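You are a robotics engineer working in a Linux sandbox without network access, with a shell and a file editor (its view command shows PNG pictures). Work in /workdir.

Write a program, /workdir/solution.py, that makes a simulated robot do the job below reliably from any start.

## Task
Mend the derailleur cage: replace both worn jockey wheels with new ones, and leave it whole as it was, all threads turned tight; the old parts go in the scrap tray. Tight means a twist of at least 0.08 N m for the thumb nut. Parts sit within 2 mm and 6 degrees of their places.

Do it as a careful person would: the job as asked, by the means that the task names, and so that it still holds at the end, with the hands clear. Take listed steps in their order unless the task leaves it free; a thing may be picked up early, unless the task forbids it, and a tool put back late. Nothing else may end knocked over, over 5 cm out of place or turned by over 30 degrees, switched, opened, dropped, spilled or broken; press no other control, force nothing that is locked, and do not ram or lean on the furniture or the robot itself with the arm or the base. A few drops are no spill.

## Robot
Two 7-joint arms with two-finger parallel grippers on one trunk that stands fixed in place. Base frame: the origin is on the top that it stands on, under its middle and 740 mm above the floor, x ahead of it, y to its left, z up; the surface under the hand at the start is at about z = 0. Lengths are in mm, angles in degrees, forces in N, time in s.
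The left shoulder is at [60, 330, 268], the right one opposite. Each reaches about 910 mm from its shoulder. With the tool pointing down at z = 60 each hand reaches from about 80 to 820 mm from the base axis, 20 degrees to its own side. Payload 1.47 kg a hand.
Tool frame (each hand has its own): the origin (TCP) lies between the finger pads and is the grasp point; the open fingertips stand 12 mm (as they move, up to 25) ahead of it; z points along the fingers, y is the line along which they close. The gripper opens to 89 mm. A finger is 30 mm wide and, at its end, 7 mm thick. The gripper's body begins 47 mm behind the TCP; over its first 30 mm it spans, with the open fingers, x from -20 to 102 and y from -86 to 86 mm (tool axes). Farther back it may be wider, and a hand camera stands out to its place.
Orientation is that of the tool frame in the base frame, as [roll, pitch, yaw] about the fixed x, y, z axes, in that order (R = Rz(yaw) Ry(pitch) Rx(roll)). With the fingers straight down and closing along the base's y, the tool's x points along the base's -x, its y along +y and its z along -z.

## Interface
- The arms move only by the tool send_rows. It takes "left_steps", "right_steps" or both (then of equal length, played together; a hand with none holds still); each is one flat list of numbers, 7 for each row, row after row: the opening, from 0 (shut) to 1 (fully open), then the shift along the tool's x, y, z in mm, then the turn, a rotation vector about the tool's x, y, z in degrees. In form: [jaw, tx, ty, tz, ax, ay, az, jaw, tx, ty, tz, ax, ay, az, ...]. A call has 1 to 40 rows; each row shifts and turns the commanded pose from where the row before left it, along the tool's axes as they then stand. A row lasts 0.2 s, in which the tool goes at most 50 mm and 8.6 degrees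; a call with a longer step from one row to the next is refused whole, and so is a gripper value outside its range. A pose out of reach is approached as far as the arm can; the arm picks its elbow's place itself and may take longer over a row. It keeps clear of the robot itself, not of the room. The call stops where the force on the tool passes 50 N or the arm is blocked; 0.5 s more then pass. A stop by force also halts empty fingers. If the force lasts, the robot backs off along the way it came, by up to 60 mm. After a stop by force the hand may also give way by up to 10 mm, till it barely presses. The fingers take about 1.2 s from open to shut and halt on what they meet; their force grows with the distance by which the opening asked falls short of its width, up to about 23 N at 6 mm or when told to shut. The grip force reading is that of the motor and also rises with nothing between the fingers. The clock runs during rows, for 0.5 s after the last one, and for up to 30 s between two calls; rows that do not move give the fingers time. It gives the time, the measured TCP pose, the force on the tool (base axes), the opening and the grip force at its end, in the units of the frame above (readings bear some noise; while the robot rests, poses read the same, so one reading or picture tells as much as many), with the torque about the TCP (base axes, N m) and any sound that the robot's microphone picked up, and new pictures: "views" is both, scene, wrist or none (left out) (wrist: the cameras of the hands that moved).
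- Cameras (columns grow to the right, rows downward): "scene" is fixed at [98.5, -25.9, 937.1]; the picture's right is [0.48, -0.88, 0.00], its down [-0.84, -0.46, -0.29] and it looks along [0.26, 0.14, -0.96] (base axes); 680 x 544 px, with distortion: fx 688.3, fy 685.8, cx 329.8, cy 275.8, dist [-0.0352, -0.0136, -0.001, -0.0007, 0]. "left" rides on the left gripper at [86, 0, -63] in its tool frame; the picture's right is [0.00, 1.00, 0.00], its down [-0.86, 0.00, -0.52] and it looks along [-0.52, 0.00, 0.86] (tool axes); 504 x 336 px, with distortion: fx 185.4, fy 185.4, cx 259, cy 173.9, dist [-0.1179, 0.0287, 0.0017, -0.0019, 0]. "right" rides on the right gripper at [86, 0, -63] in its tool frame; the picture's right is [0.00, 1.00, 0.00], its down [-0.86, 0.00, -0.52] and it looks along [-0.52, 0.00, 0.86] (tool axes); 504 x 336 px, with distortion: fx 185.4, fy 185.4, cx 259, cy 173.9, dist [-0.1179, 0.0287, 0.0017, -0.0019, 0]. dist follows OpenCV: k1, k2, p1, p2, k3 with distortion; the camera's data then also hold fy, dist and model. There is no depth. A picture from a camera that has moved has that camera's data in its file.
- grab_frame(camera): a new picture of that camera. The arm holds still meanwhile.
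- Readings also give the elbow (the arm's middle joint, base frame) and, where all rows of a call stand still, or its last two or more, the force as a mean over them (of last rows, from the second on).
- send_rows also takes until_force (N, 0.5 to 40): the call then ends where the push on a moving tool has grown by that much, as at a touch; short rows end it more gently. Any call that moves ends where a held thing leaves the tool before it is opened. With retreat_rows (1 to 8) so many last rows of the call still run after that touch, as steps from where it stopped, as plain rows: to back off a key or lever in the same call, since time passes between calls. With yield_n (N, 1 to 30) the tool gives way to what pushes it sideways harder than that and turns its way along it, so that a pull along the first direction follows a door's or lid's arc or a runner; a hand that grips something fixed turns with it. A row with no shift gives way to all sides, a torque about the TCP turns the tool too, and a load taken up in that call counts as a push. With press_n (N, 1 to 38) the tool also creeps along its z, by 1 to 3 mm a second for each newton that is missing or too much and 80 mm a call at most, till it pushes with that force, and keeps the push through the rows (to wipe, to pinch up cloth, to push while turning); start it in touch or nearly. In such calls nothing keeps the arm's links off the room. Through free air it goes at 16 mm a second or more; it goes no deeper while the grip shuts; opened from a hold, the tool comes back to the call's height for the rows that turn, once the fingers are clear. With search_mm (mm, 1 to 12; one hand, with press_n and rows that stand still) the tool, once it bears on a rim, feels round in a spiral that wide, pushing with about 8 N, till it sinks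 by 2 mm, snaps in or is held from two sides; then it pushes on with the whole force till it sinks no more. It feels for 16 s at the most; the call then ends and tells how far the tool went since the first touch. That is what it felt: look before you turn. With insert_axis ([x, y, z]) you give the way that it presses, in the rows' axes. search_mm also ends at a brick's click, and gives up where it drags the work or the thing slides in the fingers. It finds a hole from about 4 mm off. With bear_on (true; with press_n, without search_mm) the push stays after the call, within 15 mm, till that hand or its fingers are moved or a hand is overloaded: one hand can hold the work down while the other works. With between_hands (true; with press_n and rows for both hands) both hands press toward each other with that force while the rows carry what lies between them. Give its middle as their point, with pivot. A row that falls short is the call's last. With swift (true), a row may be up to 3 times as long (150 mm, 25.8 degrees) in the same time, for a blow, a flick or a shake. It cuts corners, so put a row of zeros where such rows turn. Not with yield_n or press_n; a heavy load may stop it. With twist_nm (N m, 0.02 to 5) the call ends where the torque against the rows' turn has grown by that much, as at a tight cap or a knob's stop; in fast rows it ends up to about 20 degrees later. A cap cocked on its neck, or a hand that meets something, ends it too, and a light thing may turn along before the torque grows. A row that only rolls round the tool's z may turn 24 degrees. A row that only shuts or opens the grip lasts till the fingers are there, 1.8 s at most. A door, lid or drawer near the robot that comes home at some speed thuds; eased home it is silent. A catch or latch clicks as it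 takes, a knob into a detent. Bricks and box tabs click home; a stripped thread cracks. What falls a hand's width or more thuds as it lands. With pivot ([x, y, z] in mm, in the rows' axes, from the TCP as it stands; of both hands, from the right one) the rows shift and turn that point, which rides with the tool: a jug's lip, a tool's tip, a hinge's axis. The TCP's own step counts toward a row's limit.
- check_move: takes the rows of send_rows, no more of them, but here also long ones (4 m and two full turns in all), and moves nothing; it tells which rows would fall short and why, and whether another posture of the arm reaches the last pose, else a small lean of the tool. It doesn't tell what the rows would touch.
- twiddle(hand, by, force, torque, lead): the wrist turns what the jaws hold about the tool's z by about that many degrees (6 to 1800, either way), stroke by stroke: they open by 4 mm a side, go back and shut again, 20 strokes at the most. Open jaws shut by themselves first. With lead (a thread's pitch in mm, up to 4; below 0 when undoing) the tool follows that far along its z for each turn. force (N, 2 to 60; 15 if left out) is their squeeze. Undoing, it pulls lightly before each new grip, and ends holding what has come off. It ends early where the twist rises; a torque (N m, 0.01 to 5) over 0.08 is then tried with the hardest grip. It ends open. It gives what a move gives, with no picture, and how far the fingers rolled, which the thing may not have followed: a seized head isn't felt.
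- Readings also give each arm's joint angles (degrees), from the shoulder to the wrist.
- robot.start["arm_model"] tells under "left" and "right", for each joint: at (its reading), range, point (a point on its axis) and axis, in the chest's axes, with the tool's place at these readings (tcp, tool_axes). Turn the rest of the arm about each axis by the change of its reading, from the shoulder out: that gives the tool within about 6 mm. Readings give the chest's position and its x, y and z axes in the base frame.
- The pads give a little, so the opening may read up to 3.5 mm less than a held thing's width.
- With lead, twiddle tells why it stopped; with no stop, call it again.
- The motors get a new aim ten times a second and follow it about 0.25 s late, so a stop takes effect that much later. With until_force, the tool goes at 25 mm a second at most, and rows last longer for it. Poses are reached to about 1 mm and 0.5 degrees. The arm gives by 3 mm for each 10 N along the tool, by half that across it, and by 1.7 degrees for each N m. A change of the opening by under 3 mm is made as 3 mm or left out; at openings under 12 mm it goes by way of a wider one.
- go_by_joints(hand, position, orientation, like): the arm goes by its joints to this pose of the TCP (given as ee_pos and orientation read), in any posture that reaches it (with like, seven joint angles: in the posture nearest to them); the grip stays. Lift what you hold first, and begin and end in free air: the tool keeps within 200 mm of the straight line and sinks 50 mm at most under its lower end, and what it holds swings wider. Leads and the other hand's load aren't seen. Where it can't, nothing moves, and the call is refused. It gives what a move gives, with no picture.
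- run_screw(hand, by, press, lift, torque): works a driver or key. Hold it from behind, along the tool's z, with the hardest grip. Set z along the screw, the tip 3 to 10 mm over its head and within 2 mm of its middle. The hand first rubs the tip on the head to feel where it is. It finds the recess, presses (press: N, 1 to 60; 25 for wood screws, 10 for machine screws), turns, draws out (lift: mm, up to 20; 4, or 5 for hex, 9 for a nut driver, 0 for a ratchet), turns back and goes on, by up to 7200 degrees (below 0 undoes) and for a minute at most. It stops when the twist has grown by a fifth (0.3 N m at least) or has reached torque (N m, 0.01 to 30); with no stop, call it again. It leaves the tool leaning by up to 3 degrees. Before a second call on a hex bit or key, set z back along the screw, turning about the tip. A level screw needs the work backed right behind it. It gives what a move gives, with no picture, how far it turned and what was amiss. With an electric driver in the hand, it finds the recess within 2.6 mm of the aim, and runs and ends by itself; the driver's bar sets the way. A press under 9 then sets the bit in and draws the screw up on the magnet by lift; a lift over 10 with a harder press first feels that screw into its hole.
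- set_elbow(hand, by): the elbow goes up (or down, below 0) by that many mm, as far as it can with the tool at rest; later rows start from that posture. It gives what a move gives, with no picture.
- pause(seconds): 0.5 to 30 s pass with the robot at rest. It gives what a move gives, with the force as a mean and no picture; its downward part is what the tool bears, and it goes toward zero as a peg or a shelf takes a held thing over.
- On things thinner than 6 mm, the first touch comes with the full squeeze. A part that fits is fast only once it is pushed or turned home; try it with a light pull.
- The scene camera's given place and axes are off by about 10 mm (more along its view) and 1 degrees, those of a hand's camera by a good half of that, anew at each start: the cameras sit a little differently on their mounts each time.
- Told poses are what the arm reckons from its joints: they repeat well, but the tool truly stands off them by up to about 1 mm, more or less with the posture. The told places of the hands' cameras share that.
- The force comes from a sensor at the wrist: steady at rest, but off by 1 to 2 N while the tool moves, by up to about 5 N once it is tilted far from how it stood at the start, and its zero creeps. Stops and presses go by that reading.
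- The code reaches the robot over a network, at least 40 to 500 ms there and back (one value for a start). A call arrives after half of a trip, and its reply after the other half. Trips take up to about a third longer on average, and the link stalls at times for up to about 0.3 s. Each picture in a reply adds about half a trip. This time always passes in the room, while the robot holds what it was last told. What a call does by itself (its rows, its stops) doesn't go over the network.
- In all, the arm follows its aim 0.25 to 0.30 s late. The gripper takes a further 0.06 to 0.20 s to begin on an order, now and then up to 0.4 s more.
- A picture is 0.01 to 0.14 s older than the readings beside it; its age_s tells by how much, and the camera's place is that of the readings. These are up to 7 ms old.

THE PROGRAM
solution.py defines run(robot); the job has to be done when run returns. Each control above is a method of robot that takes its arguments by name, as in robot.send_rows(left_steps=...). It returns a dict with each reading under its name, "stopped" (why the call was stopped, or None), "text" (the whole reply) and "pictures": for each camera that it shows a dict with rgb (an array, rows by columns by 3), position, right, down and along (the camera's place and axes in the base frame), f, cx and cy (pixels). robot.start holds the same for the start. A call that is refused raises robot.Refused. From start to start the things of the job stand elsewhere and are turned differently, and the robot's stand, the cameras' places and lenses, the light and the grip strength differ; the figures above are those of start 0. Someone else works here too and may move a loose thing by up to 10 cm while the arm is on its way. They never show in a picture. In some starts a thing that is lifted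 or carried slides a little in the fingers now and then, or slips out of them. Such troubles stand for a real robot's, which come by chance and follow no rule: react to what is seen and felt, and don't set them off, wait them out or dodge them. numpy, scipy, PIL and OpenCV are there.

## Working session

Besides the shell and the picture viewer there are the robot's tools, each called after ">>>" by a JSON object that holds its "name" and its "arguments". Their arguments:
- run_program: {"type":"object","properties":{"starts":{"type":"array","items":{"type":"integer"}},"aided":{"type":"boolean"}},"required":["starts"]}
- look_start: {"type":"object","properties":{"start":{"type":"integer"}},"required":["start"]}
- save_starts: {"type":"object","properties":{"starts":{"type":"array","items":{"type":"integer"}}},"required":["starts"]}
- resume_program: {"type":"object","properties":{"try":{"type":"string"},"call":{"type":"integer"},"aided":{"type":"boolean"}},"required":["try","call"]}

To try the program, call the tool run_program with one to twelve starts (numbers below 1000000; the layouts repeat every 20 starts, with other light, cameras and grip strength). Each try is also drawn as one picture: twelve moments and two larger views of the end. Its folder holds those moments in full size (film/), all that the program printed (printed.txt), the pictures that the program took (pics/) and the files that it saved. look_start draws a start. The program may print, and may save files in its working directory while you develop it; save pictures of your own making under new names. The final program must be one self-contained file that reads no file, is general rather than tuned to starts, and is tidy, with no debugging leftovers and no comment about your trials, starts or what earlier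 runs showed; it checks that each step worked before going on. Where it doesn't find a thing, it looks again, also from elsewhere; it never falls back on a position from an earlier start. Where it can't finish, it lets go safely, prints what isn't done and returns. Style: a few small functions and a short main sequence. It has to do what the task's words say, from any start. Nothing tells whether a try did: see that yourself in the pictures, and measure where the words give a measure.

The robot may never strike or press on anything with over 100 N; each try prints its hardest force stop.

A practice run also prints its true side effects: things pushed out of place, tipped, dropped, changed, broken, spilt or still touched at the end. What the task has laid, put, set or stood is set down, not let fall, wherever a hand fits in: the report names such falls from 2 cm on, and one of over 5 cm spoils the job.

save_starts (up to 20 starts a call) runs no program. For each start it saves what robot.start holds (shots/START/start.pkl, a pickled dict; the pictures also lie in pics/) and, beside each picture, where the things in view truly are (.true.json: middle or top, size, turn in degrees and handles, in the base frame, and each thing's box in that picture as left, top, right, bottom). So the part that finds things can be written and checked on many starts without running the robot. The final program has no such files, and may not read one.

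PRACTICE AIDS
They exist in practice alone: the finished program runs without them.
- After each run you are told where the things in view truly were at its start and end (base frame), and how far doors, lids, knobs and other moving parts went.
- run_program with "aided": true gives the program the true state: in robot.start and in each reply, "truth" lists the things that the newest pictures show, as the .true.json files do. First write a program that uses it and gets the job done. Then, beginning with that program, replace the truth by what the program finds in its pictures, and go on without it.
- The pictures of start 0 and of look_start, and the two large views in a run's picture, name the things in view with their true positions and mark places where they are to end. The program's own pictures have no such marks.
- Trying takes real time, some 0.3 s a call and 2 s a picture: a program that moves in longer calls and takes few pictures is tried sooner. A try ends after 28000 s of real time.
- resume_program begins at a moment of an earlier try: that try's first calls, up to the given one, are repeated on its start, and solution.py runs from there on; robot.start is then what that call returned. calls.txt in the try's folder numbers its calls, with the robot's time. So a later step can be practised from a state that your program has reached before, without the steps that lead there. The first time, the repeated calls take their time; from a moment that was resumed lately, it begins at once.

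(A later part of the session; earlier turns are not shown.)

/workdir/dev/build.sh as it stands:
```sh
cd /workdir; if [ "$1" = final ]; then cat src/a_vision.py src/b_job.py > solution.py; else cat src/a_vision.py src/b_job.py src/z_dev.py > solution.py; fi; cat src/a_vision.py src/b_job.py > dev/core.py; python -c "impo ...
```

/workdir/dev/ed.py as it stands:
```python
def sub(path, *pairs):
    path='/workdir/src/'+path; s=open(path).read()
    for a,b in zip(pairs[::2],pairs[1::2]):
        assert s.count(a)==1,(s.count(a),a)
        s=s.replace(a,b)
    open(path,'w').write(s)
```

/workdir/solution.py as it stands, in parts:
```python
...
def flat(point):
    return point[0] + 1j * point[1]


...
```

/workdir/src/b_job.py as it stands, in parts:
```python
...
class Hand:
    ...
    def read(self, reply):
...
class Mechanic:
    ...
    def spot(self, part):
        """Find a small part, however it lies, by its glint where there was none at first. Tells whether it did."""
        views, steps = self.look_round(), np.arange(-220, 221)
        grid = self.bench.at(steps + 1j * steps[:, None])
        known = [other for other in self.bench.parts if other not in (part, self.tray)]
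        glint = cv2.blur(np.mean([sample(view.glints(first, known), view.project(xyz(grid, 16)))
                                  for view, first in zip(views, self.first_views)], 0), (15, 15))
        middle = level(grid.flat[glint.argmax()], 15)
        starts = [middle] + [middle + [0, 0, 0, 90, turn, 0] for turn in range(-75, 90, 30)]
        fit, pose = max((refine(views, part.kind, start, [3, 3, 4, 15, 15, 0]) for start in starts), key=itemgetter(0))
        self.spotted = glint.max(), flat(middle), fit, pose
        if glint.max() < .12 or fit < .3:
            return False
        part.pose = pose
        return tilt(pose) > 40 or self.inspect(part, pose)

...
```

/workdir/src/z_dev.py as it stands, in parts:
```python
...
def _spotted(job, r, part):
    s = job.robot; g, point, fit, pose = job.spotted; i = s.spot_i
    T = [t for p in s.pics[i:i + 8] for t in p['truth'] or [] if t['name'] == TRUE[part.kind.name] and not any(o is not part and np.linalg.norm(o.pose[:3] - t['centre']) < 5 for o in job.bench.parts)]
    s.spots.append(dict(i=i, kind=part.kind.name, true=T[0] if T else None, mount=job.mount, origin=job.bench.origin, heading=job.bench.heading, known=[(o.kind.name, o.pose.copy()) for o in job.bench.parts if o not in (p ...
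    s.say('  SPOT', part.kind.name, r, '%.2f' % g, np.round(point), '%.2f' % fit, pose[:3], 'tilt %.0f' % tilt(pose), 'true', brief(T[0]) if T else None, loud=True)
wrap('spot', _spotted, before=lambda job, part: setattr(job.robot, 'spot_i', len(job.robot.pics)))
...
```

```bash
cd /workdir/dev; python - <<'E'
import ed
ed.sub('b_job.py','        self.spotted = glint.max(), flat(middle), fit, pose\n','')
ed.sub('z_dev.py','g, point, fit, pose = job.spotted; i','pose = part.pose; i',
"r, '%.2f' % g, np.round(point), '%.2f' % fit, pose[:3]","r, pose[:3]")
E
bash build.sh final; cd ..; awk 'length>120{print FILENAME": "FNR": "length}' solution.py; python -m pyflakes solution.py 2>&1 | head; grep -nE "open\(|pickle|truth|RESUME|spotted|print\(" solution.py; python - <<'E'
import re,collections
s=open('/workdir/solution.py').read()
c=collections.Counter(re.findall(r'[A-Za-z_]\w*',s))
names=set(re.findall(r'def (\w+)',s))|set(re.findall(r'\b[A-Z_]{3,}\b',s))|set(re.findall(r'self\.(\w+)',s))
print([n for n in names if c[n]<2])
E
wc -l solution.py; md5sum solution.py; cp solution.py dev/final_v3.py; rm -rf dev/src_v4; cp -r src dev/src_v4
```

```text
python3.13: No module named pyflakes
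779:        print('The cage is mended.')
781:        print(f'Stopped: {trouble}. Not done: {undone}.')
['TM_CCORR', 'run', 'INTER_LINEAR', 'INTER_CUBIC']
782 solution.py
ed9e0d04bf2a8cc699b13b5e061b8fa9  solution.py
```

>>> {"name": "run_program", "arguments": {"starts": [221,222,223,224,225,226,227,228,229,230,231,232]}}

```text
start 221: the program ran to its end; ended at 1312 s after 379 calls; force stops 0; side effects: none; picture: runs/041_start221/film.png
truly, at the start (base frame, mm): new jockey wheel middle [238.0, 105.0, 15.0], turned -90.0 degrees; new jockey wheel middle [238.0, 20.0, 15.0], turned -90.0 degrees; cage plate middle [330.0, 60.0, 52.0], turned -90.0 degrees; thumb nut middle [330.0, 95.0, 59.0], turned -90.0 degrees; thumb nut middle [330.0, 25.0, 59.0], turned -90.0 degrees; worn jockey wheel middle [330.0, 95.0, 44.0], turned -90.0 degrees; worn jockey wheel middle [330.0, 25.0, 44.0], turned -90.0 degrees; scrap tray top [295.0, -168.0, 3.0], turned -90.0 degrees; leaflet middle [633.0, -2.0, 133.0], turned -89.0 degrees; scrap tray middle [295.0, -168.0, 11.0], turned -90.0 degrees; lamp lens middle [405.0, -325.0, 15.0], turned -90.0 degrees; side lens middle [310.0, -285.0, 15.0], turned -90.0 degrees; side lens middle [310.0, -335.0, 15.0], turned -90.0 degrees; circuit board middle [222.0, -332.0, 18.0], turned -90.0 degrees; leaflet middle [589.0, -460.0, 133.0], turned -90.0 degrees; sixteen-tooth cog middle [168.0, 460.0, 21.0], turned -90.0 degrees
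truly, at the end (base frame, mm): new jockey wheel middle [330.0, 95.0, 44.0], turned -90.0 degrees; new jockey wheel middle [330.0, 25.0, 44.0], turned -90.0 degrees; cage plate middle [330.0, 60.0, 52.0], turned -90.0 degrees; thumb nut middle [330.0, 95.0, 59.0], turned -124.0 degrees; thumb nut middle [330.0, 25.0, 59.0], turned -125.0 degrees; worn jockey wheel middle [325.0, -168.0, 7.0], turned 0.0 degrees; worn jockey wheel middle [267.0, -168.0, 7.0], turned 0.0 degrees; scrap tray top [295.0, -168.0, 3.0], turned -90.0 degrees; scrap tray middle [295.0, -168.0, 11.0], turned -90.0 degrees; side lens middle [310.0, -285.0, 15.0], turned -90.0 degrees; lamp lens middle [405.0, -325.0, 15.0], turned -90.0 degrees; side lens middle [310.0, -335.0, 15.0], turned -90.0 degrees; circuit board middle [222.0, -332.0, 18.0], turned -90.0 degrees; leaflet middle [633.0, -2.0, 133.0], turned -89.0 degrees; mirror cup middle [222.0, -425.0, 9.0], turned -90.0 degrees; lamp shell middle [330.0, -460.0, 12.0], turned -90.0 degrees
The cage is mended.

start 222: the program ran to its end; ended at 1457 s after 458 calls; force stops 0; side effects: none; picture: runs/041_start222/film.png
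truly, at the start (base frame, mm): new jockey wheel middle [238.0, 205.0, 15.0], turned -90.0 degrees; new jockey wheel middle [238.0, 120.0, 15.0], turned -90.0 degrees; cage plate middle [330.0, 160.0, 52.0], turned -90.0 degrees; thumb nut middle [330.0, 195.0, 59.0], turned -90.0 degrees; thumb nut middle [330.0, 125.0, 59.0], turned -90.0 degrees; worn jockey wheel middle [330.0, 195.0, 44.0], turned -90.0 degrees; worn jockey wheel middle [330.0, 125.0, 44.0], turned -90.0 degrees; scrap tray top [295.0, -68.0, 3.0], turned -90.0 degrees; leaflet middle [625.0, 140.0, 133.0], turned -92.0 degrees; scrap tray middle [295.0, -68.0, 11.0], turned -90.0 degrees; lamp lens middle [405.0, -225.0, 15.0], turned -90.0 degrees; side lens middle [310.0, -185.0, 15.0], turned -90.0 degrees; leaflet middle [399.0, 750.0, 133.0], turned -90.0 degrees; side lens middle [310.0, -235.0, 15.0], turned -90.0 degrees; seventeen-tooth cog middle [235.0, 662.0, 21.0], turned -90.0 degrees; leaflet middle [589.0, -360.0, 133.0], turned -90.0 degrees
truly, at the end (base frame, mm): new jockey wheel middle [330.0, 195.0, 44.0], turned -90.0 degrees; new jockey wheel middle [330.0, 125.0, 44.0], turned -90.0 degrees; cage plate middle [330.0, 160.0, 52.0], turned -90.0 degrees; thumb nut middle [330.0, 195.0, 59.0], turned -76.0 degrees; thumb nut middle [330.0, 125.0, 59.0], turned -83.0 degrees; worn jockey wheel middle [325.0, -68.0, 7.0], turned 0.0 degrees; worn jockey wheel middle [264.0, -68.0, 7.0], turned 0.0 degrees; scrap tray top [295.0, -68.0, 3.0], turned -90.0 degrees; scrap tray middle [295.0, -68.0, 11.0], turned -90.0 degrees; side lens middle [310.0, -185.0, 15.0], turned -90.0 degrees; lamp lens middle [405.0, -225.0, 15.0], turned -90.0 degrees; side lens middle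 [310.0, -235.0, 15.0], turned -90.0 degrees; circuit board middle [222.0, -232.0, 18.0], turned -90.0 degrees; leaflet middle [625.0, 140.0, 133.0], turned -92.0 degrees; mirror cup middle [222.0, -325.0, 9.0], turned -90.0 degrees; lamp shell middle [330.0, -360.0, 12.0], turned -90.0 degrees
The cage is mended.

start 223: the program ran to its end; ended at 1361 s after 374 calls; force stops 0; side effects: none; picture: runs/041_start223/film.png
truly, at the start (base frame, mm): new jockey wheel middle [188.0, 105.0, 15.0], turned -90.0 degrees; new jockey wheel middle [188.0, 20.0, 15.0], turned -90.0 degrees; cage plate middle [280.0, 60.0, 52.0], turned -90.0 degrees; thumb nut middle [280.0, 95.0, 59.0], turned -90.0 degrees; thumb nut middle [280.0, 25.0, 59.0], turned -90.0 degrees; worn jockey wheel middle [280.0, 95.0, 44.0], turned -90.0 degrees; worn jockey wheel middle [280.0, 25.0, 44.0], turned -90.0 degrees; scrap tray top [245.0, -168.0, 3.0], turned -90.0 degrees; leaflet middle [574.0, -3.0, 133.0], turned -93.0 degrees; scrap tray middle [245.0, -168.0, 11.0], turned -90.0 degrees; lamp lens middle [355.0, -325.0, 15.0], turned -90.0 degrees; side lens middle [260.0, -285.0, 15.0], turned -90.0 degrees; side lens middle [260.0, -335.0, 15.0], turned -90.0 degrees; leaflet middle [539.0, -460.0, 133.0], turned -90.0 degrees
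truly, at the end (base frame, mm): new jockey wheel middle [280.0, 95.0, 44.0], turned -90.0 degrees; new jockey wheel middle [280.0, 25.0, 44.0], turned -90.0 degrees; cage plate middle [280.0, 60.0, 52.0], turned -90.0 degrees; thumb nut middle [280.0, 95.0, 59.0], turned -121.0 degrees; thumb nut middle [280.0, 25.0, 59.0], turned -106.0 degrees; worn jockey wheel middle [274.0, -167.0, 7.0], turned 0.0 degrees; worn jockey wheel middle [214.0, -167.0, 7.0], turned 0.0 degrees; scrap tray top [245.0, -167.0, 3.0], turned -90.0 degrees; scrap tray middle [245.0, -167.0, 11.0], turned -90.0 degrees; side lens middle [260.0, -285.0, 15.0], turned -90.0 degrees; lamp lens middle [355.0, -325.0, 15.0], turned -90.0 degrees; side lens middle [260.0, -335.0, 15.0], turned -90.0 degrees; circuit board middle [172.0, -332.0, 18.0], turned -90.0 degrees; leaflet middle [574.0, -3.0, 133.0], turned -93.0 degrees; mirror cup middle [172.0, -425.0, 9.0], turned -90.0 degrees; lamp shell middle [280.0, -460.0, 12.0], turned -90.0 degrees
The cage is mended.

start 224: the program ran to its end; ended at 1336 s after 379 calls; force stops 0; side effects: none; picture: runs/041_start224/film.png
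truly, at the start (base frame, mm): new jockey wheel middle [188.0, 105.0, 15.0], turned -90.0 degrees; new jockey wheel middle [188.0, 20.0, 15.0], turned -90.0 degrees; cage plate middle [280.0, 60.0, 52.0], turned -90.0 degrees; thumb nut middle [280.0, 95.0, 59.0], turned -90.0 degrees; thumb nut middle [280.0, 25.0, 59.0], turned -90.0 degrees; worn jockey wheel middle [280.0, 95.0, 44.0], turned -90.0 degrees; worn jockey wheel middle [280.0, 25.0, 44.0], turned -90.0 degrees; scrap tray top [245.0, -168.0, 3.0], turned -90.0 degrees; leaflet middle [569.0, 2.0, 133.0], turned -93.0 degrees; scrap tray middle [245.0, -168.0, 11.0], turned -90.0 degrees; side lens middle [260.0, -285.0, 15.0], turned -90.0 degrees; lamp lens middle [355.0, -325.0, 15.0], turned -90.0 degrees; side lens middle [260.0, -335.0, 15.0], turned -90.0 degrees; circuit board middle [172.0, -332.0, 18.0], turned -90.0 degrees
truly, at the end (base frame, mm): new jockey wheel middle [280.0, 95.0, 44.0], turned -91.0 degrees; new jockey wheel middle [280.0, 25.0, 44.0], turned -90.0 degrees; cage plate middle [280.0, 60.0, 52.0], turned -90.0 degrees; thumb nut middle [280.0, 95.0, 59.0], turned 178.0 degrees; thumb nut middle [280.0, 25.0, 59.0], turned -136.0 degrees; worn jockey wheel middle [275.0, -168.0, 7.0], turned -1.0 degrees; worn jockey wheel middle [216.0, -167.0, 7.0], turned 0.0 degrees; scrap tray top [245.0, -168.0, 3.0], turned -90.0 degrees; scrap tray middle [245.0, -168.0, 11.0], turned -90.0 degrees; side lens middle [260.0, -285.0, 15.0], turned -90.0 degrees; lamp lens middle [355.0, -325.0, 15.0], turned -90.0 degrees; side lens middle [260.0, -335.0, 15.0], turned -90.0 degrees; circuit board middle [172.0, -332.0, 18.0], turned -90.0 degrees; leaflet middle [569.0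, 2.0, 133.0], turned -93.0 degrees; mirror cup middle [172.0, -425.0, 9.0], turned -90.0 degrees; lamp shell middle [280.0, -460.0, 12.0], turned -90.0 degrees
The cage is mended.

start 225: the program ran to its end; ended at 1346 s after 377 calls; force stops 0; side effects: none; picture: runs/041_start225/film.png
truly, at the start (base frame, mm): new jockey wheel middle [188.0, 105.0, 15.0], turned -90.0 degrees; new jockey wheel middle [188.0, 20.0, 15.0], turned -90.0 degrees; cage plate middle [280.0, 60.0, 52.0], turned -90.0 degrees; thumb nut middle [280.0, 95.0, 59.0], turned -90.0 degrees; thumb nut middle [280.0, 25.0, 59.0], turned -90.0 degrees; worn jockey wheel middle [280.0, 95.0, 44.0], turned -90.0 degrees; worn jockey wheel middle [280.0, 25.0, 44.0], turned -90.0 degrees; scrap tray top [245.0, -168.0, 3.0], turned -90.0 degrees; leaflet middle [578.0, -5.0, 133.0], turned -89.0 degrees; scrap tray middle [245.0, -168.0, 11.0], turned -90.0 degrees; side lens middle [260.0, -285.0, 15.0], turned -90.0 degrees; lamp lens middle [355.0, -325.0, 15.0], turned -90.0 degrees; side lens middle [260.0, -335.0, 15.0], turned -90.0 degrees; leaflet middle [349.0, 650.0, 133.0], turned -90.0 degrees; circuit board middle [172.0, -332.0, 18.0], turned -90.0 degrees
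truly, at the end (base frame, mm): new jockey wheel middle [280.0, 95.0, 44.0], turned -90.0 degrees; new jockey wheel middle [280.0, 25.0, 44.0], turned -90.0 degrees; cage plate middle [280.0, 60.0, 52.0], turned -90.0 degrees; thumb nut middle [280.0, 95.0, 59.0], turned -105.0 degrees; thumb nut middle [280.0, 25.0, 59.0], turned -105.0 degrees; worn jockey wheel middle [275.0, -168.0, 7.0], turned -1.0 degrees; worn jockey wheel middle [215.0, -169.0, 7.0], turned 0.0 degrees; scrap tray top [245.0, -169.0, 3.0], turned -90.0 degrees; scrap tray middle [245.0, -169.0, 11.0], turned -90.0 degrees; side lens middle [260.0, -285.0, 15.0], turned -90.0 degrees; lamp lens middle [355.0, -325.0, 15.0], turned -90.0 degrees; side lens middle [260.0, -335.0, 15.0], turned -90.0 degrees; circuit board middle [172.0, -332.0, 18.0], turned -90.0 degrees; leaflet middle [578.0, -5.0, 133.0], turned -89.0 degrees; mirror cup middle [172.0, -425.0, 9.0], turned -90.0 degrees; lamp shell middle [280.0, -460.0, 12.0], turned -90.0 degrees
The cage is mended.

start 226: the program ran to its end; ended at 1255 s after 373 calls; force stops 0; side effects: none; picture: runs/041_start226/film.png
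truly, at the start (base frame, mm): new jockey wheel middle [238.0, 155.0, 15.0], turned -90.0 degrees; new jockey wheel middle [238.0, 70.0, 15.0], turned -90.0 degrees; cage plate middle [330.0, 110.0, 52.0], turned -90.0 degrees; thumb nut middle [330.0, 145.0, 59.0], turned -90.0 degrees; thumb nut middle [330.0, 75.0, 59.0], turned -90.0 degrees; worn jockey wheel middle [330.0, 145.0, 44.0], turned -90.0 degrees; worn jockey wheel middle [330.0, 75.0, 44.0], turned -90.0 degrees; scrap tray top [295.0, -118.0, 3.0], turned -90.0 degrees; scrap tray middle [295.0, -118.0, 11.0], turned -90.0 degrees; side lens middle [310.0, -235.0, 15.0], turned -90.0 degrees; lamp lens middle [405.0, -275.0, 15.0], turned -90.0 degrees; leaflet middle [622.0, 71.0, 133.0], turned -91.0 degrees; side lens middle [310.0, -285.0, 15.0], turned -90.0 degrees; circuit board middle [222.0, -282.0, 18.0], turned -90.0 degrees; leaflet middle [589.0, -410.0, 133.0], turned -90.0 degrees; lamp shell middle [330.0, -410.0, 12.0], turned -90.0 degrees
truly, at the end (base frame, mm): new jockey wheel middle [330.0, 145.0, 44.0], turned -90.0 degrees; new jockey wheel middle [330.0, 75.0, 44.0], turned -90.0 degrees; cage plate middle [330.0, 110.0, 52.0], turned -90.0 degrees; thumb nut middle [330.0, 145.0, 59.0], turned 168.0 degrees; thumb nut middle [330.0, 75.0, 59.0], turned 165.0 degrees; worn jockey wheel middle [325.0, -117.0, 7.0], turned 0.0 degrees; worn jockey wheel middle [264.0, -116.0, 7.0], turned -1.0 degrees; scrap tray top [295.0, -118.0, 3.0], turned -90.0 degrees; scrap tray middle [295.0, -118.0, 11.0], turned -90.0 degrees; side lens middle [310.0, -235.0, 15.0], turned -90.0 degrees; lamp lens middle [405.0, -275.0, 15.0], turned -90.0 degrees; side lens middle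 [310.0, -285.0, 15.0], turned -90.0 degrees; circuit board middle [222.0, -282.0, 18.0], turned -90.0 degrees; leaflet middle [622.0, 71.0, 133.0], turned -91.0 degrees; mirror cup middle [222.0, -375.0, 9.0], turned -90.0 degrees; lamp shell middle [330.0, -410.0, 12.0], turned -90.0 degrees
The cage is mended.

start 227: the program ran to its end; ended at 1376 s after 371 calls; force stops 0; side effects: none; picture: runs/041_start227/film.png
truly, at the start (base frame, mm): new jockey wheel middle [238.0, 205.0, 15.0], turned -90.0 degrees; new jockey wheel middle [238.0, 120.0, 15.0], turned -90.0 degrees; cage plate middle [330.0, 160.0, 52.0], turned -90.0 degrees; thumb nut middle [330.0, 195.0, 59.0], turned -90.0 degrees; thumb nut middle [330.0, 125.0, 59.0], turned -90.0 degrees; worn jockey wheel middle [330.0, 195.0, 44.0], turned -90.0 degrees; worn jockey wheel middle [330.0, 125.0, 44.0], turned -90.0 degrees; scrap tray top [295.0, -68.0, 3.0], turned -90.0 degrees; leaflet middle [623.0, 151.0, 133.0], turned -90.0 degrees; scrap tray middle [295.0, -68.0, 11.0], turned -90.0 degrees; sixteen-tooth cog middle [168.0, 560.0, 21.0], turned -90.0 degrees; lamp lens middle [405.0, -225.0, 15.0], turned -90.0 degrees; side lens middle [310.0, -185.0, 15.0], turned -90.0 degrees; leaflet middle [399.0, 750.0, 133.0], turned -90.0 degrees; seventeen-tooth cog middle [235.0, 662.0, 21.0], turned -90.0 degrees; side lens middle [310.0, -235.0, 15.0], turned -90.0 degrees
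truly, at the end (base frame, mm): new jockey wheel middle [330.0, 195.0, 44.0], turned -90.0 degrees; new jockey wheel middle [330.0, 125.0, 44.0], turned -90.0 degrees; cage plate middle [330.0, 160.0, 52.0], turned -90.0 degrees; thumb nut middle [330.0, 195.0, 59.0], turned -96.0 degrees; thumb nut middle [330.0, 125.0, 59.0], turned -84.0 degrees; worn jockey wheel middle [324.0, -67.0, 7.0], turned 9.0 degrees; worn jockey wheel middle [264.0, -66.0, 7.0], turned 10.0 degrees; scrap tray top [295.0, -68.0, 3.0], turned -90.0 degrees; scrap tray middle [295.0, -68.0, 11.0], turned -90.0 degrees; side lens middle [310.0, -185.0, 15.0], turned -90.0 degrees; lamp lens middle [405.0, -225.0, 15.0], turned -90.0 degrees; side lens middle [310.0, -235.0, 15.0], turned -90.0 degrees; circuit board middle [222.0, -232.0, 18.0], turned -90.0 degrees; leaflet middle [623.0, 151.0, 133.0], turned -90.0 degrees; mirror cup middle [222.0, -325.0, 9.0], turned -90.0 degrees; lamp shell middle [330.0, -360.0, 12.0], turned -90.0 degrees
The cage is mended.

start 228: the program ran to its end; ended at 1437 s after 372 calls; force stops 0; side effects: none; picture: runs/041_start228/film.png
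truly, at the start (base frame, mm): new jockey wheel middle [238.0, 155.0, 15.0], turned -90.0 degrees; new jockey wheel middle [238.0, 69.0, 15.0], turned -95.0 degrees; cage plate middle [330.0, 110.0, 52.0], turned -90.0 degrees; thumb nut middle [330.0, 145.0, 59.0], turned -90.0 degrees; thumb nut middle [330.0, 75.0, 59.0], turned -90.0 degrees; worn jockey wheel middle [330.0, 145.0, 44.0], turned -90.0 degrees; worn jockey wheel middle [330.0, 75.0, 44.0], turned -90.0 degrees; scrap tray top [295.0, -118.0, 3.0], turned -90.0 degrees; leaflet middle [614.0, 44.0, 133.0], turned -90.0 degrees; scrap tray middle [295.0, -118.0, 11.0], turned -90.0 degrees; side lens middle [310.0, -235.0, 15.0], turned -90.0 degrees; lamp lens middle [405.0, -275.0, 15.0], turned -90.0 degrees; side lens middle [310.0, -285.0, 15.0], turned -90.0 degrees; circuit board middle [222.0, -282.0, 18.0], turned -90.0 degrees; sixteen-tooth cog middle [168.0, 510.0, 21.0], turned -90.0 degrees
truly, at the end (base frame, mm): new jockey wheel middle [330.0, 145.0, 44.0], turned -90.0 degrees; new jockey wheel middle [330.0, 75.0, 44.0], turned -96.0 degrees; cage plate middle [330.0, 110.0, 52.0], turned -91.0 degrees; thumb nut middle [330.0, 145.0, 59.0], turned -122.0 degrees; thumb nut middle [330.0, 75.0, 59.0], turned -122.0 degrees; worn jockey wheel middle [326.0, -117.0, 7.0], turned -1.0 degrees; worn jockey wheel middle [267.0, -117.0, 7.0], turned 0.0 degrees; scrap tray top [295.0, -118.0, 3.0], turned -90.0 degrees; scrap tray middle [295.0, -118.0, 11.0], turned -90.0 degrees; side lens middle [310.0, -235.0, 15.0], turned -90.0 degrees; lamp lens middle [405.0, -275.0, 15.0], turned -90.0 degrees; side lens middle [310.0, -285.0, 15.0], turned -90.0 degrees; circuit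 board middle [222.0, -282.0, 18.0], turned -90.0 degrees; leaflet middle [614.0, 44.0, 133.0], turned -90.0 degrees; mirror cup middle [222.0, -375.0, 9.0], turned -90.0 degrees; lamp shell middle [330.0, -410.0, 12.0], turned -90.0 degrees
The cage is mended.

start 229: the program ran to its end; ended at 1340 s after 407 calls; force stops 0; side effects: none; picture: runs/041_start229/film.png
truly, at the start (base frame, mm): new jockey wheel middle [238.0, 155.0, 15.0], turned -90.0 degrees; new jockey wheel middle [238.0, 70.0, 15.0], turned -90.0 degrees; cage plate middle [330.0, 110.0, 52.0], turned -90.0 degrees; thumb nut middle [330.0, 145.0, 59.0], turned -90.0 degrees; thumb nut middle [330.0, 75.0, 59.0], turned -90.0 degrees; worn jockey wheel middle [330.0, 145.0, 44.0], turned -90.0 degrees; worn jockey wheel middle [330.0, 75.0, 44.0], turned -90.0 degrees; scrap tray top [295.0, -118.0, 3.0], turned -90.0 degrees; scrap tray middle [295.0, -118.0, 11.0], turned -90.0 degrees; side lens middle [310.0, -235.0, 15.0], turned -90.0 degrees; lamp lens middle [405.0, -275.0, 15.0], turned -90.0 degrees; side lens middle [310.0, -285.0, 15.0], turned -90.0 degrees; leaflet middle [634.0, 175.0, 133.0], turned -90.0 degrees; sixteen-tooth cog middle [168.0, 510.0, 21.0], turned -90.0 degrees; leaflet middle [398.0, 700.0, 133.0], turned -90.0 degrees; circuit board middle [222.0, -282.0, 18.0], turned -90.0 degrees
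truly, at the end (base frame, mm): new jockey wheel middle [330.0, 145.0, 44.0], turned -90.0 degrees; new jockey wheel middle [330.0, 75.0, 44.0], turned -90.0 degrees; cage plate middle [330.0, 110.0, 52.0], turned -90.0 degrees; thumb nut middle [330.0, 145.0, 59.0], turned -137.0 degrees; thumb nut middle [330.0, 75.0, 59.0], turned -134.0 degrees; worn jockey wheel middle [326.0, -116.0, 7.0], turned 0.0 degrees; worn jockey wheel middle [266.0, -116.0, 7.0], turned 2.0 degrees; scrap tray top [295.0, -117.0, 3.0], turned -90.0 degrees; scrap tray middle [295.0, -117.0, 11.0], turned -90.0 degrees; side lens middle [310.0, -235.0, 15.0], turned -90.0 degrees; lamp lens middle [405.0, -275.0, 15.0], turned -90.0 degrees; side lens middle [310.0, -285.0, 15.0], turned -90.0 degrees; circuit board middle [222.0, -282.0, 18.0], turned -90.0 degrees; mirror cup middle [222.0, -375.0, 9.0], turned -90.0 degrees; lamp shell middle [330.0, -410.0, 12.0], turned -90.0 degrees; leaflet middle [634.0, 175.0, 133.0], turned -90.0 degrees
The cage is mended.

start 230: the program ran to its end; ended at 1299 s after 371 calls; force stops 0; side effects: none; picture: runs/041_start230/film.png
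truly, at the start (base frame, mm): new jockey wheel middle [238.0, 155.0, 15.0], turned -90.0 degrees; new jockey wheel middle [238.0, 70.0, 15.0], turned -90.0 degrees; cage plate middle [330.0, 110.0, 52.0], turned -90.0 degrees; thumb nut middle [330.0, 145.0, 59.0], turned -90.0 degrees; thumb nut middle [330.0, 75.0, 59.0], turned -90.0 degrees; worn jockey wheel middle [330.0, 145.0, 44.0], turned -90.0 degrees; worn jockey wheel middle [330.0, 75.0, 44.0], turned -90.0 degrees; scrap tray top [295.0, -118.0, 3.0], turned -90.0 degrees; leaflet middle [621.0, 88.0, 133.0], turned -91.0 degrees; scrap tray middle [295.0, -118.0, 11.0], turned -90.0 degrees; sixteen-tooth cog middle [168.0, 510.0, 21.0], turned -90.0 degrees; leaflet middle [398.0, 700.0, 133.0], turned -90.0 degrees; seventeen-tooth cog middle [235.0, 612.0, 21.0], turned -90.0 degrees; lamp lens middle [405.0, -275.0, 15.0], turned -90.0 degrees; side lens middle [310.0, -235.0, 15.0], turned -90.0 degrees; side lens middle [310.0, -285.0, 15.0], turned -90.0 degrees
truly, at the end (base frame, mm): new jockey wheel middle [330.0, 145.0, 44.0], turned -90.0 degrees; new jockey wheel middle [330.0, 75.0, 44.0], turned -90.0 degrees; cage plate middle [330.0, 110.0, 52.0], turned -90.0 degrees; thumb nut middle [330.0, 145.0, 59.0], turned -82.0 degrees; thumb nut middle [330.0, 75.0, 59.0], turned -78.0 degrees; worn jockey wheel middle [325.0, -118.0, 7.0], turned 0.0 degrees; worn jockey wheel middle [265.0, -118.0, 7.0], turned 0.0 degrees; scrap tray top [295.0, -118.0, 3.0], turned -90.0 degrees; scrap tray middle [295.0, -118.0, 11.0], turned -90.0 degrees; side lens middle [310.0, -235.0, 15.0], turned -90.0 degrees; lamp lens middle [405.0, -275.0, 15.0], turned -90.0 degrees; side lens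 middle [310.0, -285.0, 15.0], turned -90.0 degrees; circuit board middle [222.0, -282.0, 18.0], turned -90.0 degrees; leaflet middle [621.0, 88.0, 133.0], turned -91.0 degrees; mirror cup middle [222.0, -375.0, 9.0], turned -90.0 degrees; lamp shell middle [330.0, -410.0, 12.0], turned -90.0 degrees
The cage is mended.

start 231: the program ran to its end; ended at 1298 s after 375 calls; force stops 0; side effects: none; picture: runs/041_start231/film.png
truly, at the start (base frame, mm): new jockey wheel middle [238.0, 155.0, 15.0], turned -90.0 degrees; new jockey wheel middle [238.0, 70.0, 15.0], turned -90.0 degrees; cage plate middle [330.0, 110.0, 52.0], turned -90.0 degrees; thumb nut middle [330.0, 145.0, 59.0], turned -90.0 degrees; thumb nut middle [330.0, 75.0, 59.0], turned -90.0 degrees; worn jockey wheel middle [330.0, 145.0, 44.0], turned -90.0 degrees; worn jockey wheel middle [330.0, 75.0, 44.0], turned -90.0 degrees; scrap tray top [295.0, -118.0, 3.0], turned -90.0 degrees; leaflet middle [618.0, 75.0, 133.0], turned -91.0 degrees; scrap tray middle [295.0, -118.0, 11.0], turned -90.0 degrees; sixteen-tooth cog middle [168.0, 510.0, 21.0], turned -90.0 degrees; lamp lens middle [405.0, -275.0, 15.0], turned -90.0 degrees; side lens middle [310.0, -235.0, 15.0], turned -90.0 degrees; seventeen-tooth cog middle [235.0, 612.0, 21.0], turned -90.0 degrees; leaflet middle [399.0, 700.0, 133.0], turned -90.0 degrees; side lens middle [310.0, -285.0, 15.0], turned -90.0 degrees
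truly, at the end (base frame, mm): new jockey wheel middle [330.0, 145.0, 44.0], turned -89.0 degrees; new jockey wheel middle [330.0, 75.0, 44.0], turned -90.0 degrees; cage plate middle [330.0, 110.0, 52.0], turned -90.0 degrees; thumb nut middle [330.0, 145.0, 59.0], turned -123.0 degrees; thumb nut middle [330.0, 75.0, 59.0], turned -123.0 degrees; worn jockey wheel middle [326.0, -118.0, 7.0], turned 0.0 degrees; worn jockey wheel middle [266.0, -117.0, 7.0], turned -1.0 degrees; scrap tray top [295.0, -118.0, 3.0], turned -90.0 degrees; scrap tray middle [295.0, -118.0, 11.0], turned -90.0 degrees; side lens middle [310.0, -235.0, 15.0], turned -90.0 degrees; lamp lens middle [405.0, -275.0, 15.0], turned -90.0 degrees; side lens middle [310.0, -285.0, 15.0], turned -90.0 degrees; circuit board middle [222.0, -282.0, 18.0], turned -90.0 degrees; leaflet middle [618.0, 75.0, 133.0], turned -91.0 degrees; mirror cup middle [222.0, -375.0, 9.0], turned -90.0 degrees; lamp shell middle [330.0, -410.0, 12.0], turned -90.0 degrees
The cage is mended.

start 232: the program ran to its end; ended at 1341 s after 372 calls; force stops 0; side effects: none; picture: runs/041_start232/film.png
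truly, at the start (base frame, mm): new jockey wheel middle [238.0, 155.0, 15.0], turned -90.0 degrees; new jockey wheel middle [238.0, 70.0, 15.0], turned -90.0 degrees; cage plate middle [330.0, 110.0, 52.0], turned -90.0 degrees; thumb nut middle [330.0, 145.0, 59.0], turned -90.0 degrees; thumb nut middle [330.0, 75.0, 59.0], turned -90.0 degrees; worn jockey wheel middle [330.0, 145.0, 44.0], turned -90.0 degrees; worn jockey wheel middle [330.0, 75.0, 44.0], turned -90.0 degrees; scrap tray top [295.0, -118.0, 3.0], turned -90.0 degrees; leaflet middle [621.0, 33.0, 133.0], turned -92.0 degrees; scrap tray middle [295.0, -118.0, 11.0], turned -90.0 degrees; lamp lens middle [405.0, -275.0, 15.0], turned -90.0 degrees; side lens middle [310.0, -235.0, 15.0], turned -90.0 degrees; side lens middle [310.0, -285.0, 15.0], turned -90.0 degrees; leaflet middle [589.0, -410.0, 133.0], turned -90.0 degrees; sixteen-tooth cog middle [168.0, 510.0, 21.0], turned -90.0 degrees; leaflet middle [398.0, 700.0, 133.0], turned -90.0 degrees
truly, at the end (base frame, mm): new jockey wheel middle [330.0, 145.0, 44.0], turned -90.0 degrees; new jockey wheel middle [330.0, 75.0, 44.0], turned -90.0 degrees; cage plate middle [330.0, 110.0, 52.0], turned -90.0 degrees; thumb nut middle [330.0, 145.0, 59.0], turned -122.0 degrees; thumb nut middle [330.0, 75.0, 59.0], turned -122.0 degrees; worn jockey wheel middle [325.0, -117.0, 7.0], turned 0.0 degrees; worn jockey wheel middle [265.0, -116.0, 7.0], turned -1.0 degrees; scrap tray top [295.0, -117.0, 3.0], turned -90.0 degrees; scrap tray middle [295.0, -117.0, 11.0], turned -90.0 degrees; side lens middle [310.0, -235.0, 15.0], turned -90.0 degrees; lamp lens middle [405.0, -275.0, 15.0], turned -90.0 degrees; side lens middle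 [310.0, -285.0, 15.0], turned -90.0 degrees; circuit board middle [222.0, -282.0, 18.0], turned -90.0 degrees; leaflet middle [621.0, 33.0, 133.0], turned -92.0 degrees; mirror cup middle [222.0, -375.0, 9.0], turned -90.0 degrees; lamp shell middle [330.0, -410.0, 12.0], turned -90.0 degrees
The cage is mended.
```

```bash
cd /workdir; head -c 1500 runs/041_start221/calls.txt; echo; echo ...; grep -i twiddle runs/041_start221/calls.txt | cut -c1-300; cat dev/path.py; python dev/path.py 041_start222; echo; python dev/path.py 041_start229; echo; python dev/path.py 041_start230
```

```text
1 3.3 s send_rows
2 5.0 s send_rows
3 12.4 s go_by_joints
4 14.3 s send_rows
5 14.4 s grab_frame
6 19.7 s send_rows
7 21.3 s go_by_joints
8 22.8 s send_rows
9 23.0 s grab_frame
10 24.9 s send_rows
11 25.1 s grab_frame
12 28.4 s send_rows
13 28.5 s grab_frame
14 31.8 s send_rows
15 32.0 s grab_frame
16 33.5 s send_rows
17 33.6 s grab_frame
18 36.9 s send_rows
19 37.1 s grab_frame
20 40.4 s send_rows
21 40.5 s grab_frame
22 42.2 s send_rows
23 42.4 s grab_frame
24 63.4 s send_rows
25 64.8 s go_by_joints
26 66.2 s send_rows
27 66.3 s grab_frame
28 67.6 s send_rows
29 67.8 s grab_frame
30 72.1 s send_rows
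31 73.2 s send_rows
32 76.2 s send_rows
33 140.9 s twiddle
34 215.0 s twiddle
35 260.1 s twiddle
36 261.4 s send_rows
37 263.3 s send_rows
38 264.2 s send_rows
39 268.9 s send_rows
40 270.4 s send_rows
41 272.6 s send_rows
42 274.1 s send_rows
43 275.2 s send_rows
44 276.3 s send_rows
45 278.6 s go_by_joints
46 280.3 s send_rows
47 280.4 s grab_frame
48 281.7 s send_rows
49 281.9 s grab_frame
50 284.3 s send_rows
51 284.5 s grab_frame
52 285.8 s send_rows
53 285.9 s grab_frame
54 289.9 s send_rows
55 291.0 s send_rows
56 293.9 s send_rows
57 360.4 s twiddle
58 433.4 s twiddle
59 477.4 s twiddle
60 478.8 s send_rows
61 480.7 s send_rows
62 481.6 s send_rows
63 487.3 s send_rows
64 488.8 s send_rows
65 491.0 s send_rows
66 492.5 s send_rows
67 493.6 s send_rows
68 494.8 s send_rows
69 498.0 s go_by_joints
70 499.3 s send_rows
71 499.5 s grab_frame
72 500.8 s send_rows
73 500.9 s g
...
33 140.9 s twiddle
34 215.0 s twiddle
35 260.1 s twiddle
57 360.4 s twiddle
58 433.4 s twiddle
59 477.4 s twiddle
307 932.2 s twiddle
319 1015.7 s twiddle
320 1072.2 s twiddle
342 1127.8 s twiddle
354 1213.3 s twiddle
355 1269.6 s twiddle
import sys,glob,json,numpy as np
def path(run):
    out=[]
    for f in sorted(glob.glob(f'/workdir/runs/{run}/pics/*_right.json')):
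        j=json.load(open(f)); n=int(f.split('/')[-1][:3])
        r,d,a=(np.array(j[k]) for k in('right','down','along')); x=-.857*d-.516*a; z=-.516*d+.857*a
        tcp=np.array(j['position'])-86*x+63*z; out.append((n,tcp,np.degrees(np.arctan2(-x[1],-x[0]))))
    return out
if __name__=='__main__':
    P=path(sys.argv[1])[10:]
    for (n,p,y),(n2,p2,y2) in zip(P[::2],P[1::2]):
        m=(p+p2)/2; c=m[0]+1j*m[1]-np.exp(1j*np.radians(y))*(75-m[2]/5)
        print(f'{n}:({c.real:.0f},{c.imag:.0f}) z{m[2]:.0f} y{y:.0f}',end=' | ')
    print()
31:(329,128) z101 y-0 | 56:(374,42) z101 y0 | 60:(329,197) z101 y0 | 84:(271,252) z101 y-0 | 89:(329,160) z101 y-0 | 101:(329,161) z101 y-0 | 117:(440,71) z101 y0 | 121:(329,126) z101 y-0 | 138:(324,49) z101 y-0 | 142:(329,196) z101 y-0 | 159:(391,126) z101 y0 | 163:(330,126) z101 y0 | 167:(288,-68) z162 y-0 | 183:(264,-68) z101 y-0 | 187:(294,-67) z162 y-0 | 192:(329,196) z101 y0 | 196:(294,-67) z161 y0 | 212:(324,-67) z101 y0 | 216:(323,-66) z101 y-180 | 220:(294,-67) z161 y-0 | 226:(330,132) z102 y0 | 231:(329,133) z102 y180 | 235:(329,132) z216 y0 | 239:(329,1) z215 y0 | 244:(237,122) z101 y0 | 261:(329,126) z101 y-0 | 265:(329,125) z101 y-180 | 272:(237,206) z101 y-0 | 287:(330,196) z101 y-0 | 292:(328,196) z101 y180 | 298:(323,49) z101 y0 | 306:(324,50) z101 y0 | 310:(323,49) z100 y180 | 316:(276,166) z201 y0 | 321:(297,195) z201 y-90 | 325:(337,147) z111 y-180 | 329:(284,166) z111 y-0 | 333:(294,53) z101 y-0 | 351:(329,126) z101 y-0 | 357:(391,126) z100 y0 | 374:(329,196) z101 y0 | 378:(440,71) z101 y0 | 394:(330,161) z101 y-0 | 398:(374,42) z101 y-0 | 418:(328,126) z101 y0 | 432:(330,125) z101 y-0 | 436:(270,252) z100 y0 | 455:(330,195) z102 y0 | 469:(330,196) z101 y-0 | 473:(263,-67) z101 y0 | 477:(294,-66) z161 y-0 | 481:(325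,-67) z101 y-0 | 485:(324,-66) z101 y180 | 489:(294,-67) z161 y0 | 

34:(330,78) z101 y-0 | 59:(375,-8) z101 y0 | 63:(330,147) z101 y0 | 87:(271,203) z101 y0 | 92:(329,111) z101 y0 | 108:(439,22) z101 y0 | 112:(330,76) z101 y0 | 129:(325,-0) z101 y0 | 133:(329,147) z101 y0 | 150:(392,77) z101 y-0 | 154:(329,76) z101 y0 | 158:(294,-113) z161 y0 | 174:(265,-116) z101 y0 | 178:(294,-116) z161 y0 | 182:(329,146) z101 y0 | 186:(295,-116) z161 y0 | 202:(324,-115) z101 y0 | 206:(295,-116) z161 y0 | 211:(238,72) z101 y0 | 226:(330,77) z100 y0 | 231:(238,156) z101 y0 | 246:(330,146) z101 y0 | 250:(324,-0) z101 y-0 | 259:(324,0) z101 y-0 | 263:(324,0) z101 y-180 | 269:(258,118) z201 y-0 | 273:(278,147) z200 y-90 | 278:(318,100) z111 y180 | 282:(265,118) z110 y0 | 286:(294,5) z101 y0 | 303:(330,77) z101 y0 | 309:(392,78) z101 y0 | 327:(330,147) z100 y-0 | 331:(440,21) z101 y-0 | 346:(329,112) z101 y0 | 350:(374,-7) z100 y0 | 370:(330,76) z101 y0 | 385:(330,76) z101 y0 | 389:(271,204) z100 y0 | 409:(329,147) z100 y-0 | 422:(329,146) z100 y0 | 427:(265,-116) z102 y-0 | 431:(295,-115) z161 y0 | 435:(326,-114) z101 y0 | 439:(295,-115) z162 y0 | 

31:(328,74) z101 y0 | 56:(374,-10) z101 y0 | 60:(329,145) z101 y0 | 84:(271,201) z101 y-0 | 88:(329,109) z101 y-0 | 104:(439,20) z101 y-0 | 109:(329,74) z101 y-0 | 126:(323,-3) z101 y0 | 130:(329,144) z101 y0 | 146:(390,74) z101 y-0 | 151:(328,75) z101 y-0 | 155:(299,-105) z161 y-0 | 171:(264,-119) z101 y-0 | 175:(294,-118) z161 y-0 | 179:(328,144) z101 y-0 | 183:(294,-118) z162 y-0 | 199:(324,-118) z101 y-0 | 203:(294,-118) z161 y-0 | 207:(237,70) z102 y-0 | 223:(328,74) z101 y0 | 227:(236,154) z101 y0 | 243:(328,145) z101 y0 | 247:(323,-2) z101 y-0 | 264:(328,75) z101 y0 | 270:(392,74) z101 y-0 | 288:(329,144) z101 y0 | 292:(440,18) z101 y0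 | 307:(328,109) z101 y-0 | 312:(372,-10) z101 y-0 | 332:(329,74) z101 y-0 | 346:(328,75) z101 y0 | 350:(269,201) z101 y-0 | 370:(329,144) z101 y-0 | 384:(329,144) z101 y0 | 388:(264,-120) z101 y-0 | 392:(294,-118) z162 y-0 | 396:(324,-119) z101 y-0 | 400:(293,-118) z162 y-0 | 
```

View /workdir/runs/041_start222/film.png

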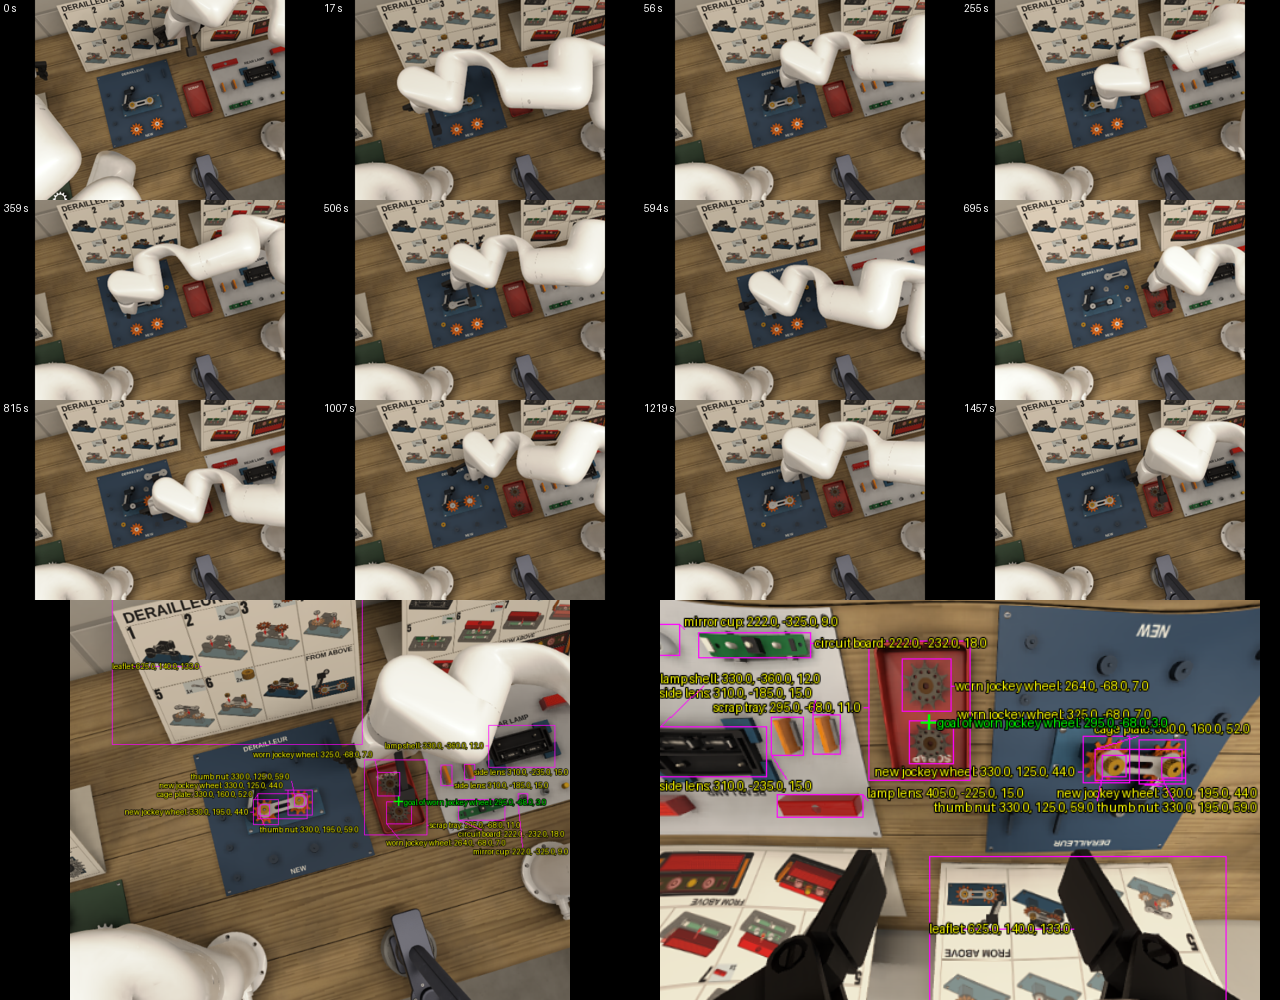

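```bash
cd /workdir; ls runs/041_start222/pics | head -30; cat runs/041_start222/pics/$(ls runs/041_start222/pics | grep right.json | sed -n 2p); sed -n 85,104p runs/041_start222/calls.txt | tr '\n' ';'; echo; cat dev/mont.py; cat dev/dv.py | head -40
```

```text
000_left.json
000_left.png
000_right.json
000_right.png
000_scene.json
000_scene.png
006_right.json
006_right.png
011_right.json
011_right.png
014_right.json
014_right.png
016_right.json
016_right.png
019_right.json
019_right.png
021_right.json
021_right.png
023_right.json
023_right.png
026_right.json
026_right.png
028_right.json
028_right.png
031_right.json
031_right.png
033_right.json
033_right.png
056_right.json
056_right.png
{"position": [278.8, 81.2, 363.9], "right": [-0.001, 1.0, -0.0], "down": [0.9941, 0.0009, 0.1086], "along": [0.1086, 0.0001, -0.9941], "f": 185.4, "cx": 259.0, "cy": 173.9, "fy": 185.4, "dist": [-0.1179, 0.0287, 0.0017, -0.0019, 0], "model": "radial", "age_s": 0.033}85 527.0 s grab_frame;86 528.2 s send_rows;87 528.3 s grab_frame;88 534.0 s send_rows;89 535.7 s send_rows;90 537.5 s send_rows;91 539.1 s send_rows;92 541.0 s send_rows;93 541.8 s send_rows;94 544.4 s send_rows;95 545.9 s send_rows;96 548.3 s send_rows;97 549.7 s send_rows;98 550.9 s send_rows;99 553.9 s send_rows;100 554.0 s grab_frame;101 555.3 s send_rows;102 555.4 s grab_frame;103 559.3 s send_rows;104 559.4 s grab_frame;
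import sys, pickle, cv2, numpy as np
def mont(ims, cols, out='/tmp/m.png'):
    h=max(i.shape[0] for i in ims); w=max(i.shape[1] for i in ims)
    ims=[np.pad(i,((0,h-i.shape[0]),(0,w-i.shape[1]),(0,0))) for i in ims]
    while len(ims)%cols: ims.append(np.zeros_like(ims[0]))
    cv2.imwrite(out,np.vstack([np.hstack(ims[i:i+cols]) for i in range(0,len(ims),cols)]))
if __name__=='__main__':
    L=pickle.load(open(sys.argv[1],'rb')); idx=[int(i) for i in sys.argv[2].split(',')]; sc=float(sys.argv[3]); cols=int(sys.argv[4])
    crop=[int(i) for i in sys.argv[5].split(',')] if len(sys.argv)>5 else None
    ims=[]
    for i in idx:
        im=L[i]['pic']['rgb'][:,:,::-1]
        if crop: im=im[crop[1]:crop[3],crop[0]:crop[2]]
        im=cv2.resize(im,None,fx=sc,fy=sc,interpolation=cv2.INTER_CUBIC)
        cv2.putText(im,f"{i} {L[i]['tag']}",(5,18),0,0.6,(0,255,255),2); ims.append(im)
    mont(ims,cols)
import sys, pickle, time, glob; sys.path[:0]=['/workdir/dev']
from core import *
from mont import mont
np.set_printoptions(precision=2, suppress=True, linewidth=180)
KINDS={k.name:k for k in (NUT,SHIELD,PLATE,WORN,NEW,TRAY)}
def load(run): return pickle.load(open(glob.glob(f'/workdir/runs/{run}*/log.pkl')[0],'rb'))
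def pair(L,m): return [View(L['pics'][m['i']+k]['pic'],m['mount']) for k in (0,1)]
def draw(v,kind,pose,half=None,size=400,dots=True):
    half=half or kind.radius+6; res=2*half/size
    t=(np.arange(size)-size/2)*res; g=flat(pose)+(t[:,None]+1j*t); z=pose[2]+kind.height/2
    im=sample(v.rgb,v.project(xyz(g,z))); im=(255*(np.clip(im,0,255)/255)**.7).astype('u1')[...,::-1].copy()
    P=pose[:3]+xyz(kind.points,kind.height/2)@axes(pose).T; P=v.eye+(P-v.eye)*((z-v.eye[2])/(P[:,2]-v.eye[2]))[:,None]
    if dots:
        for p in P-pose[:3]: cv2.circle(im,(int(p[1]/res+size/2),int(p[0]/res+size/2)),1,(0,255,0),-1)
    return im
```

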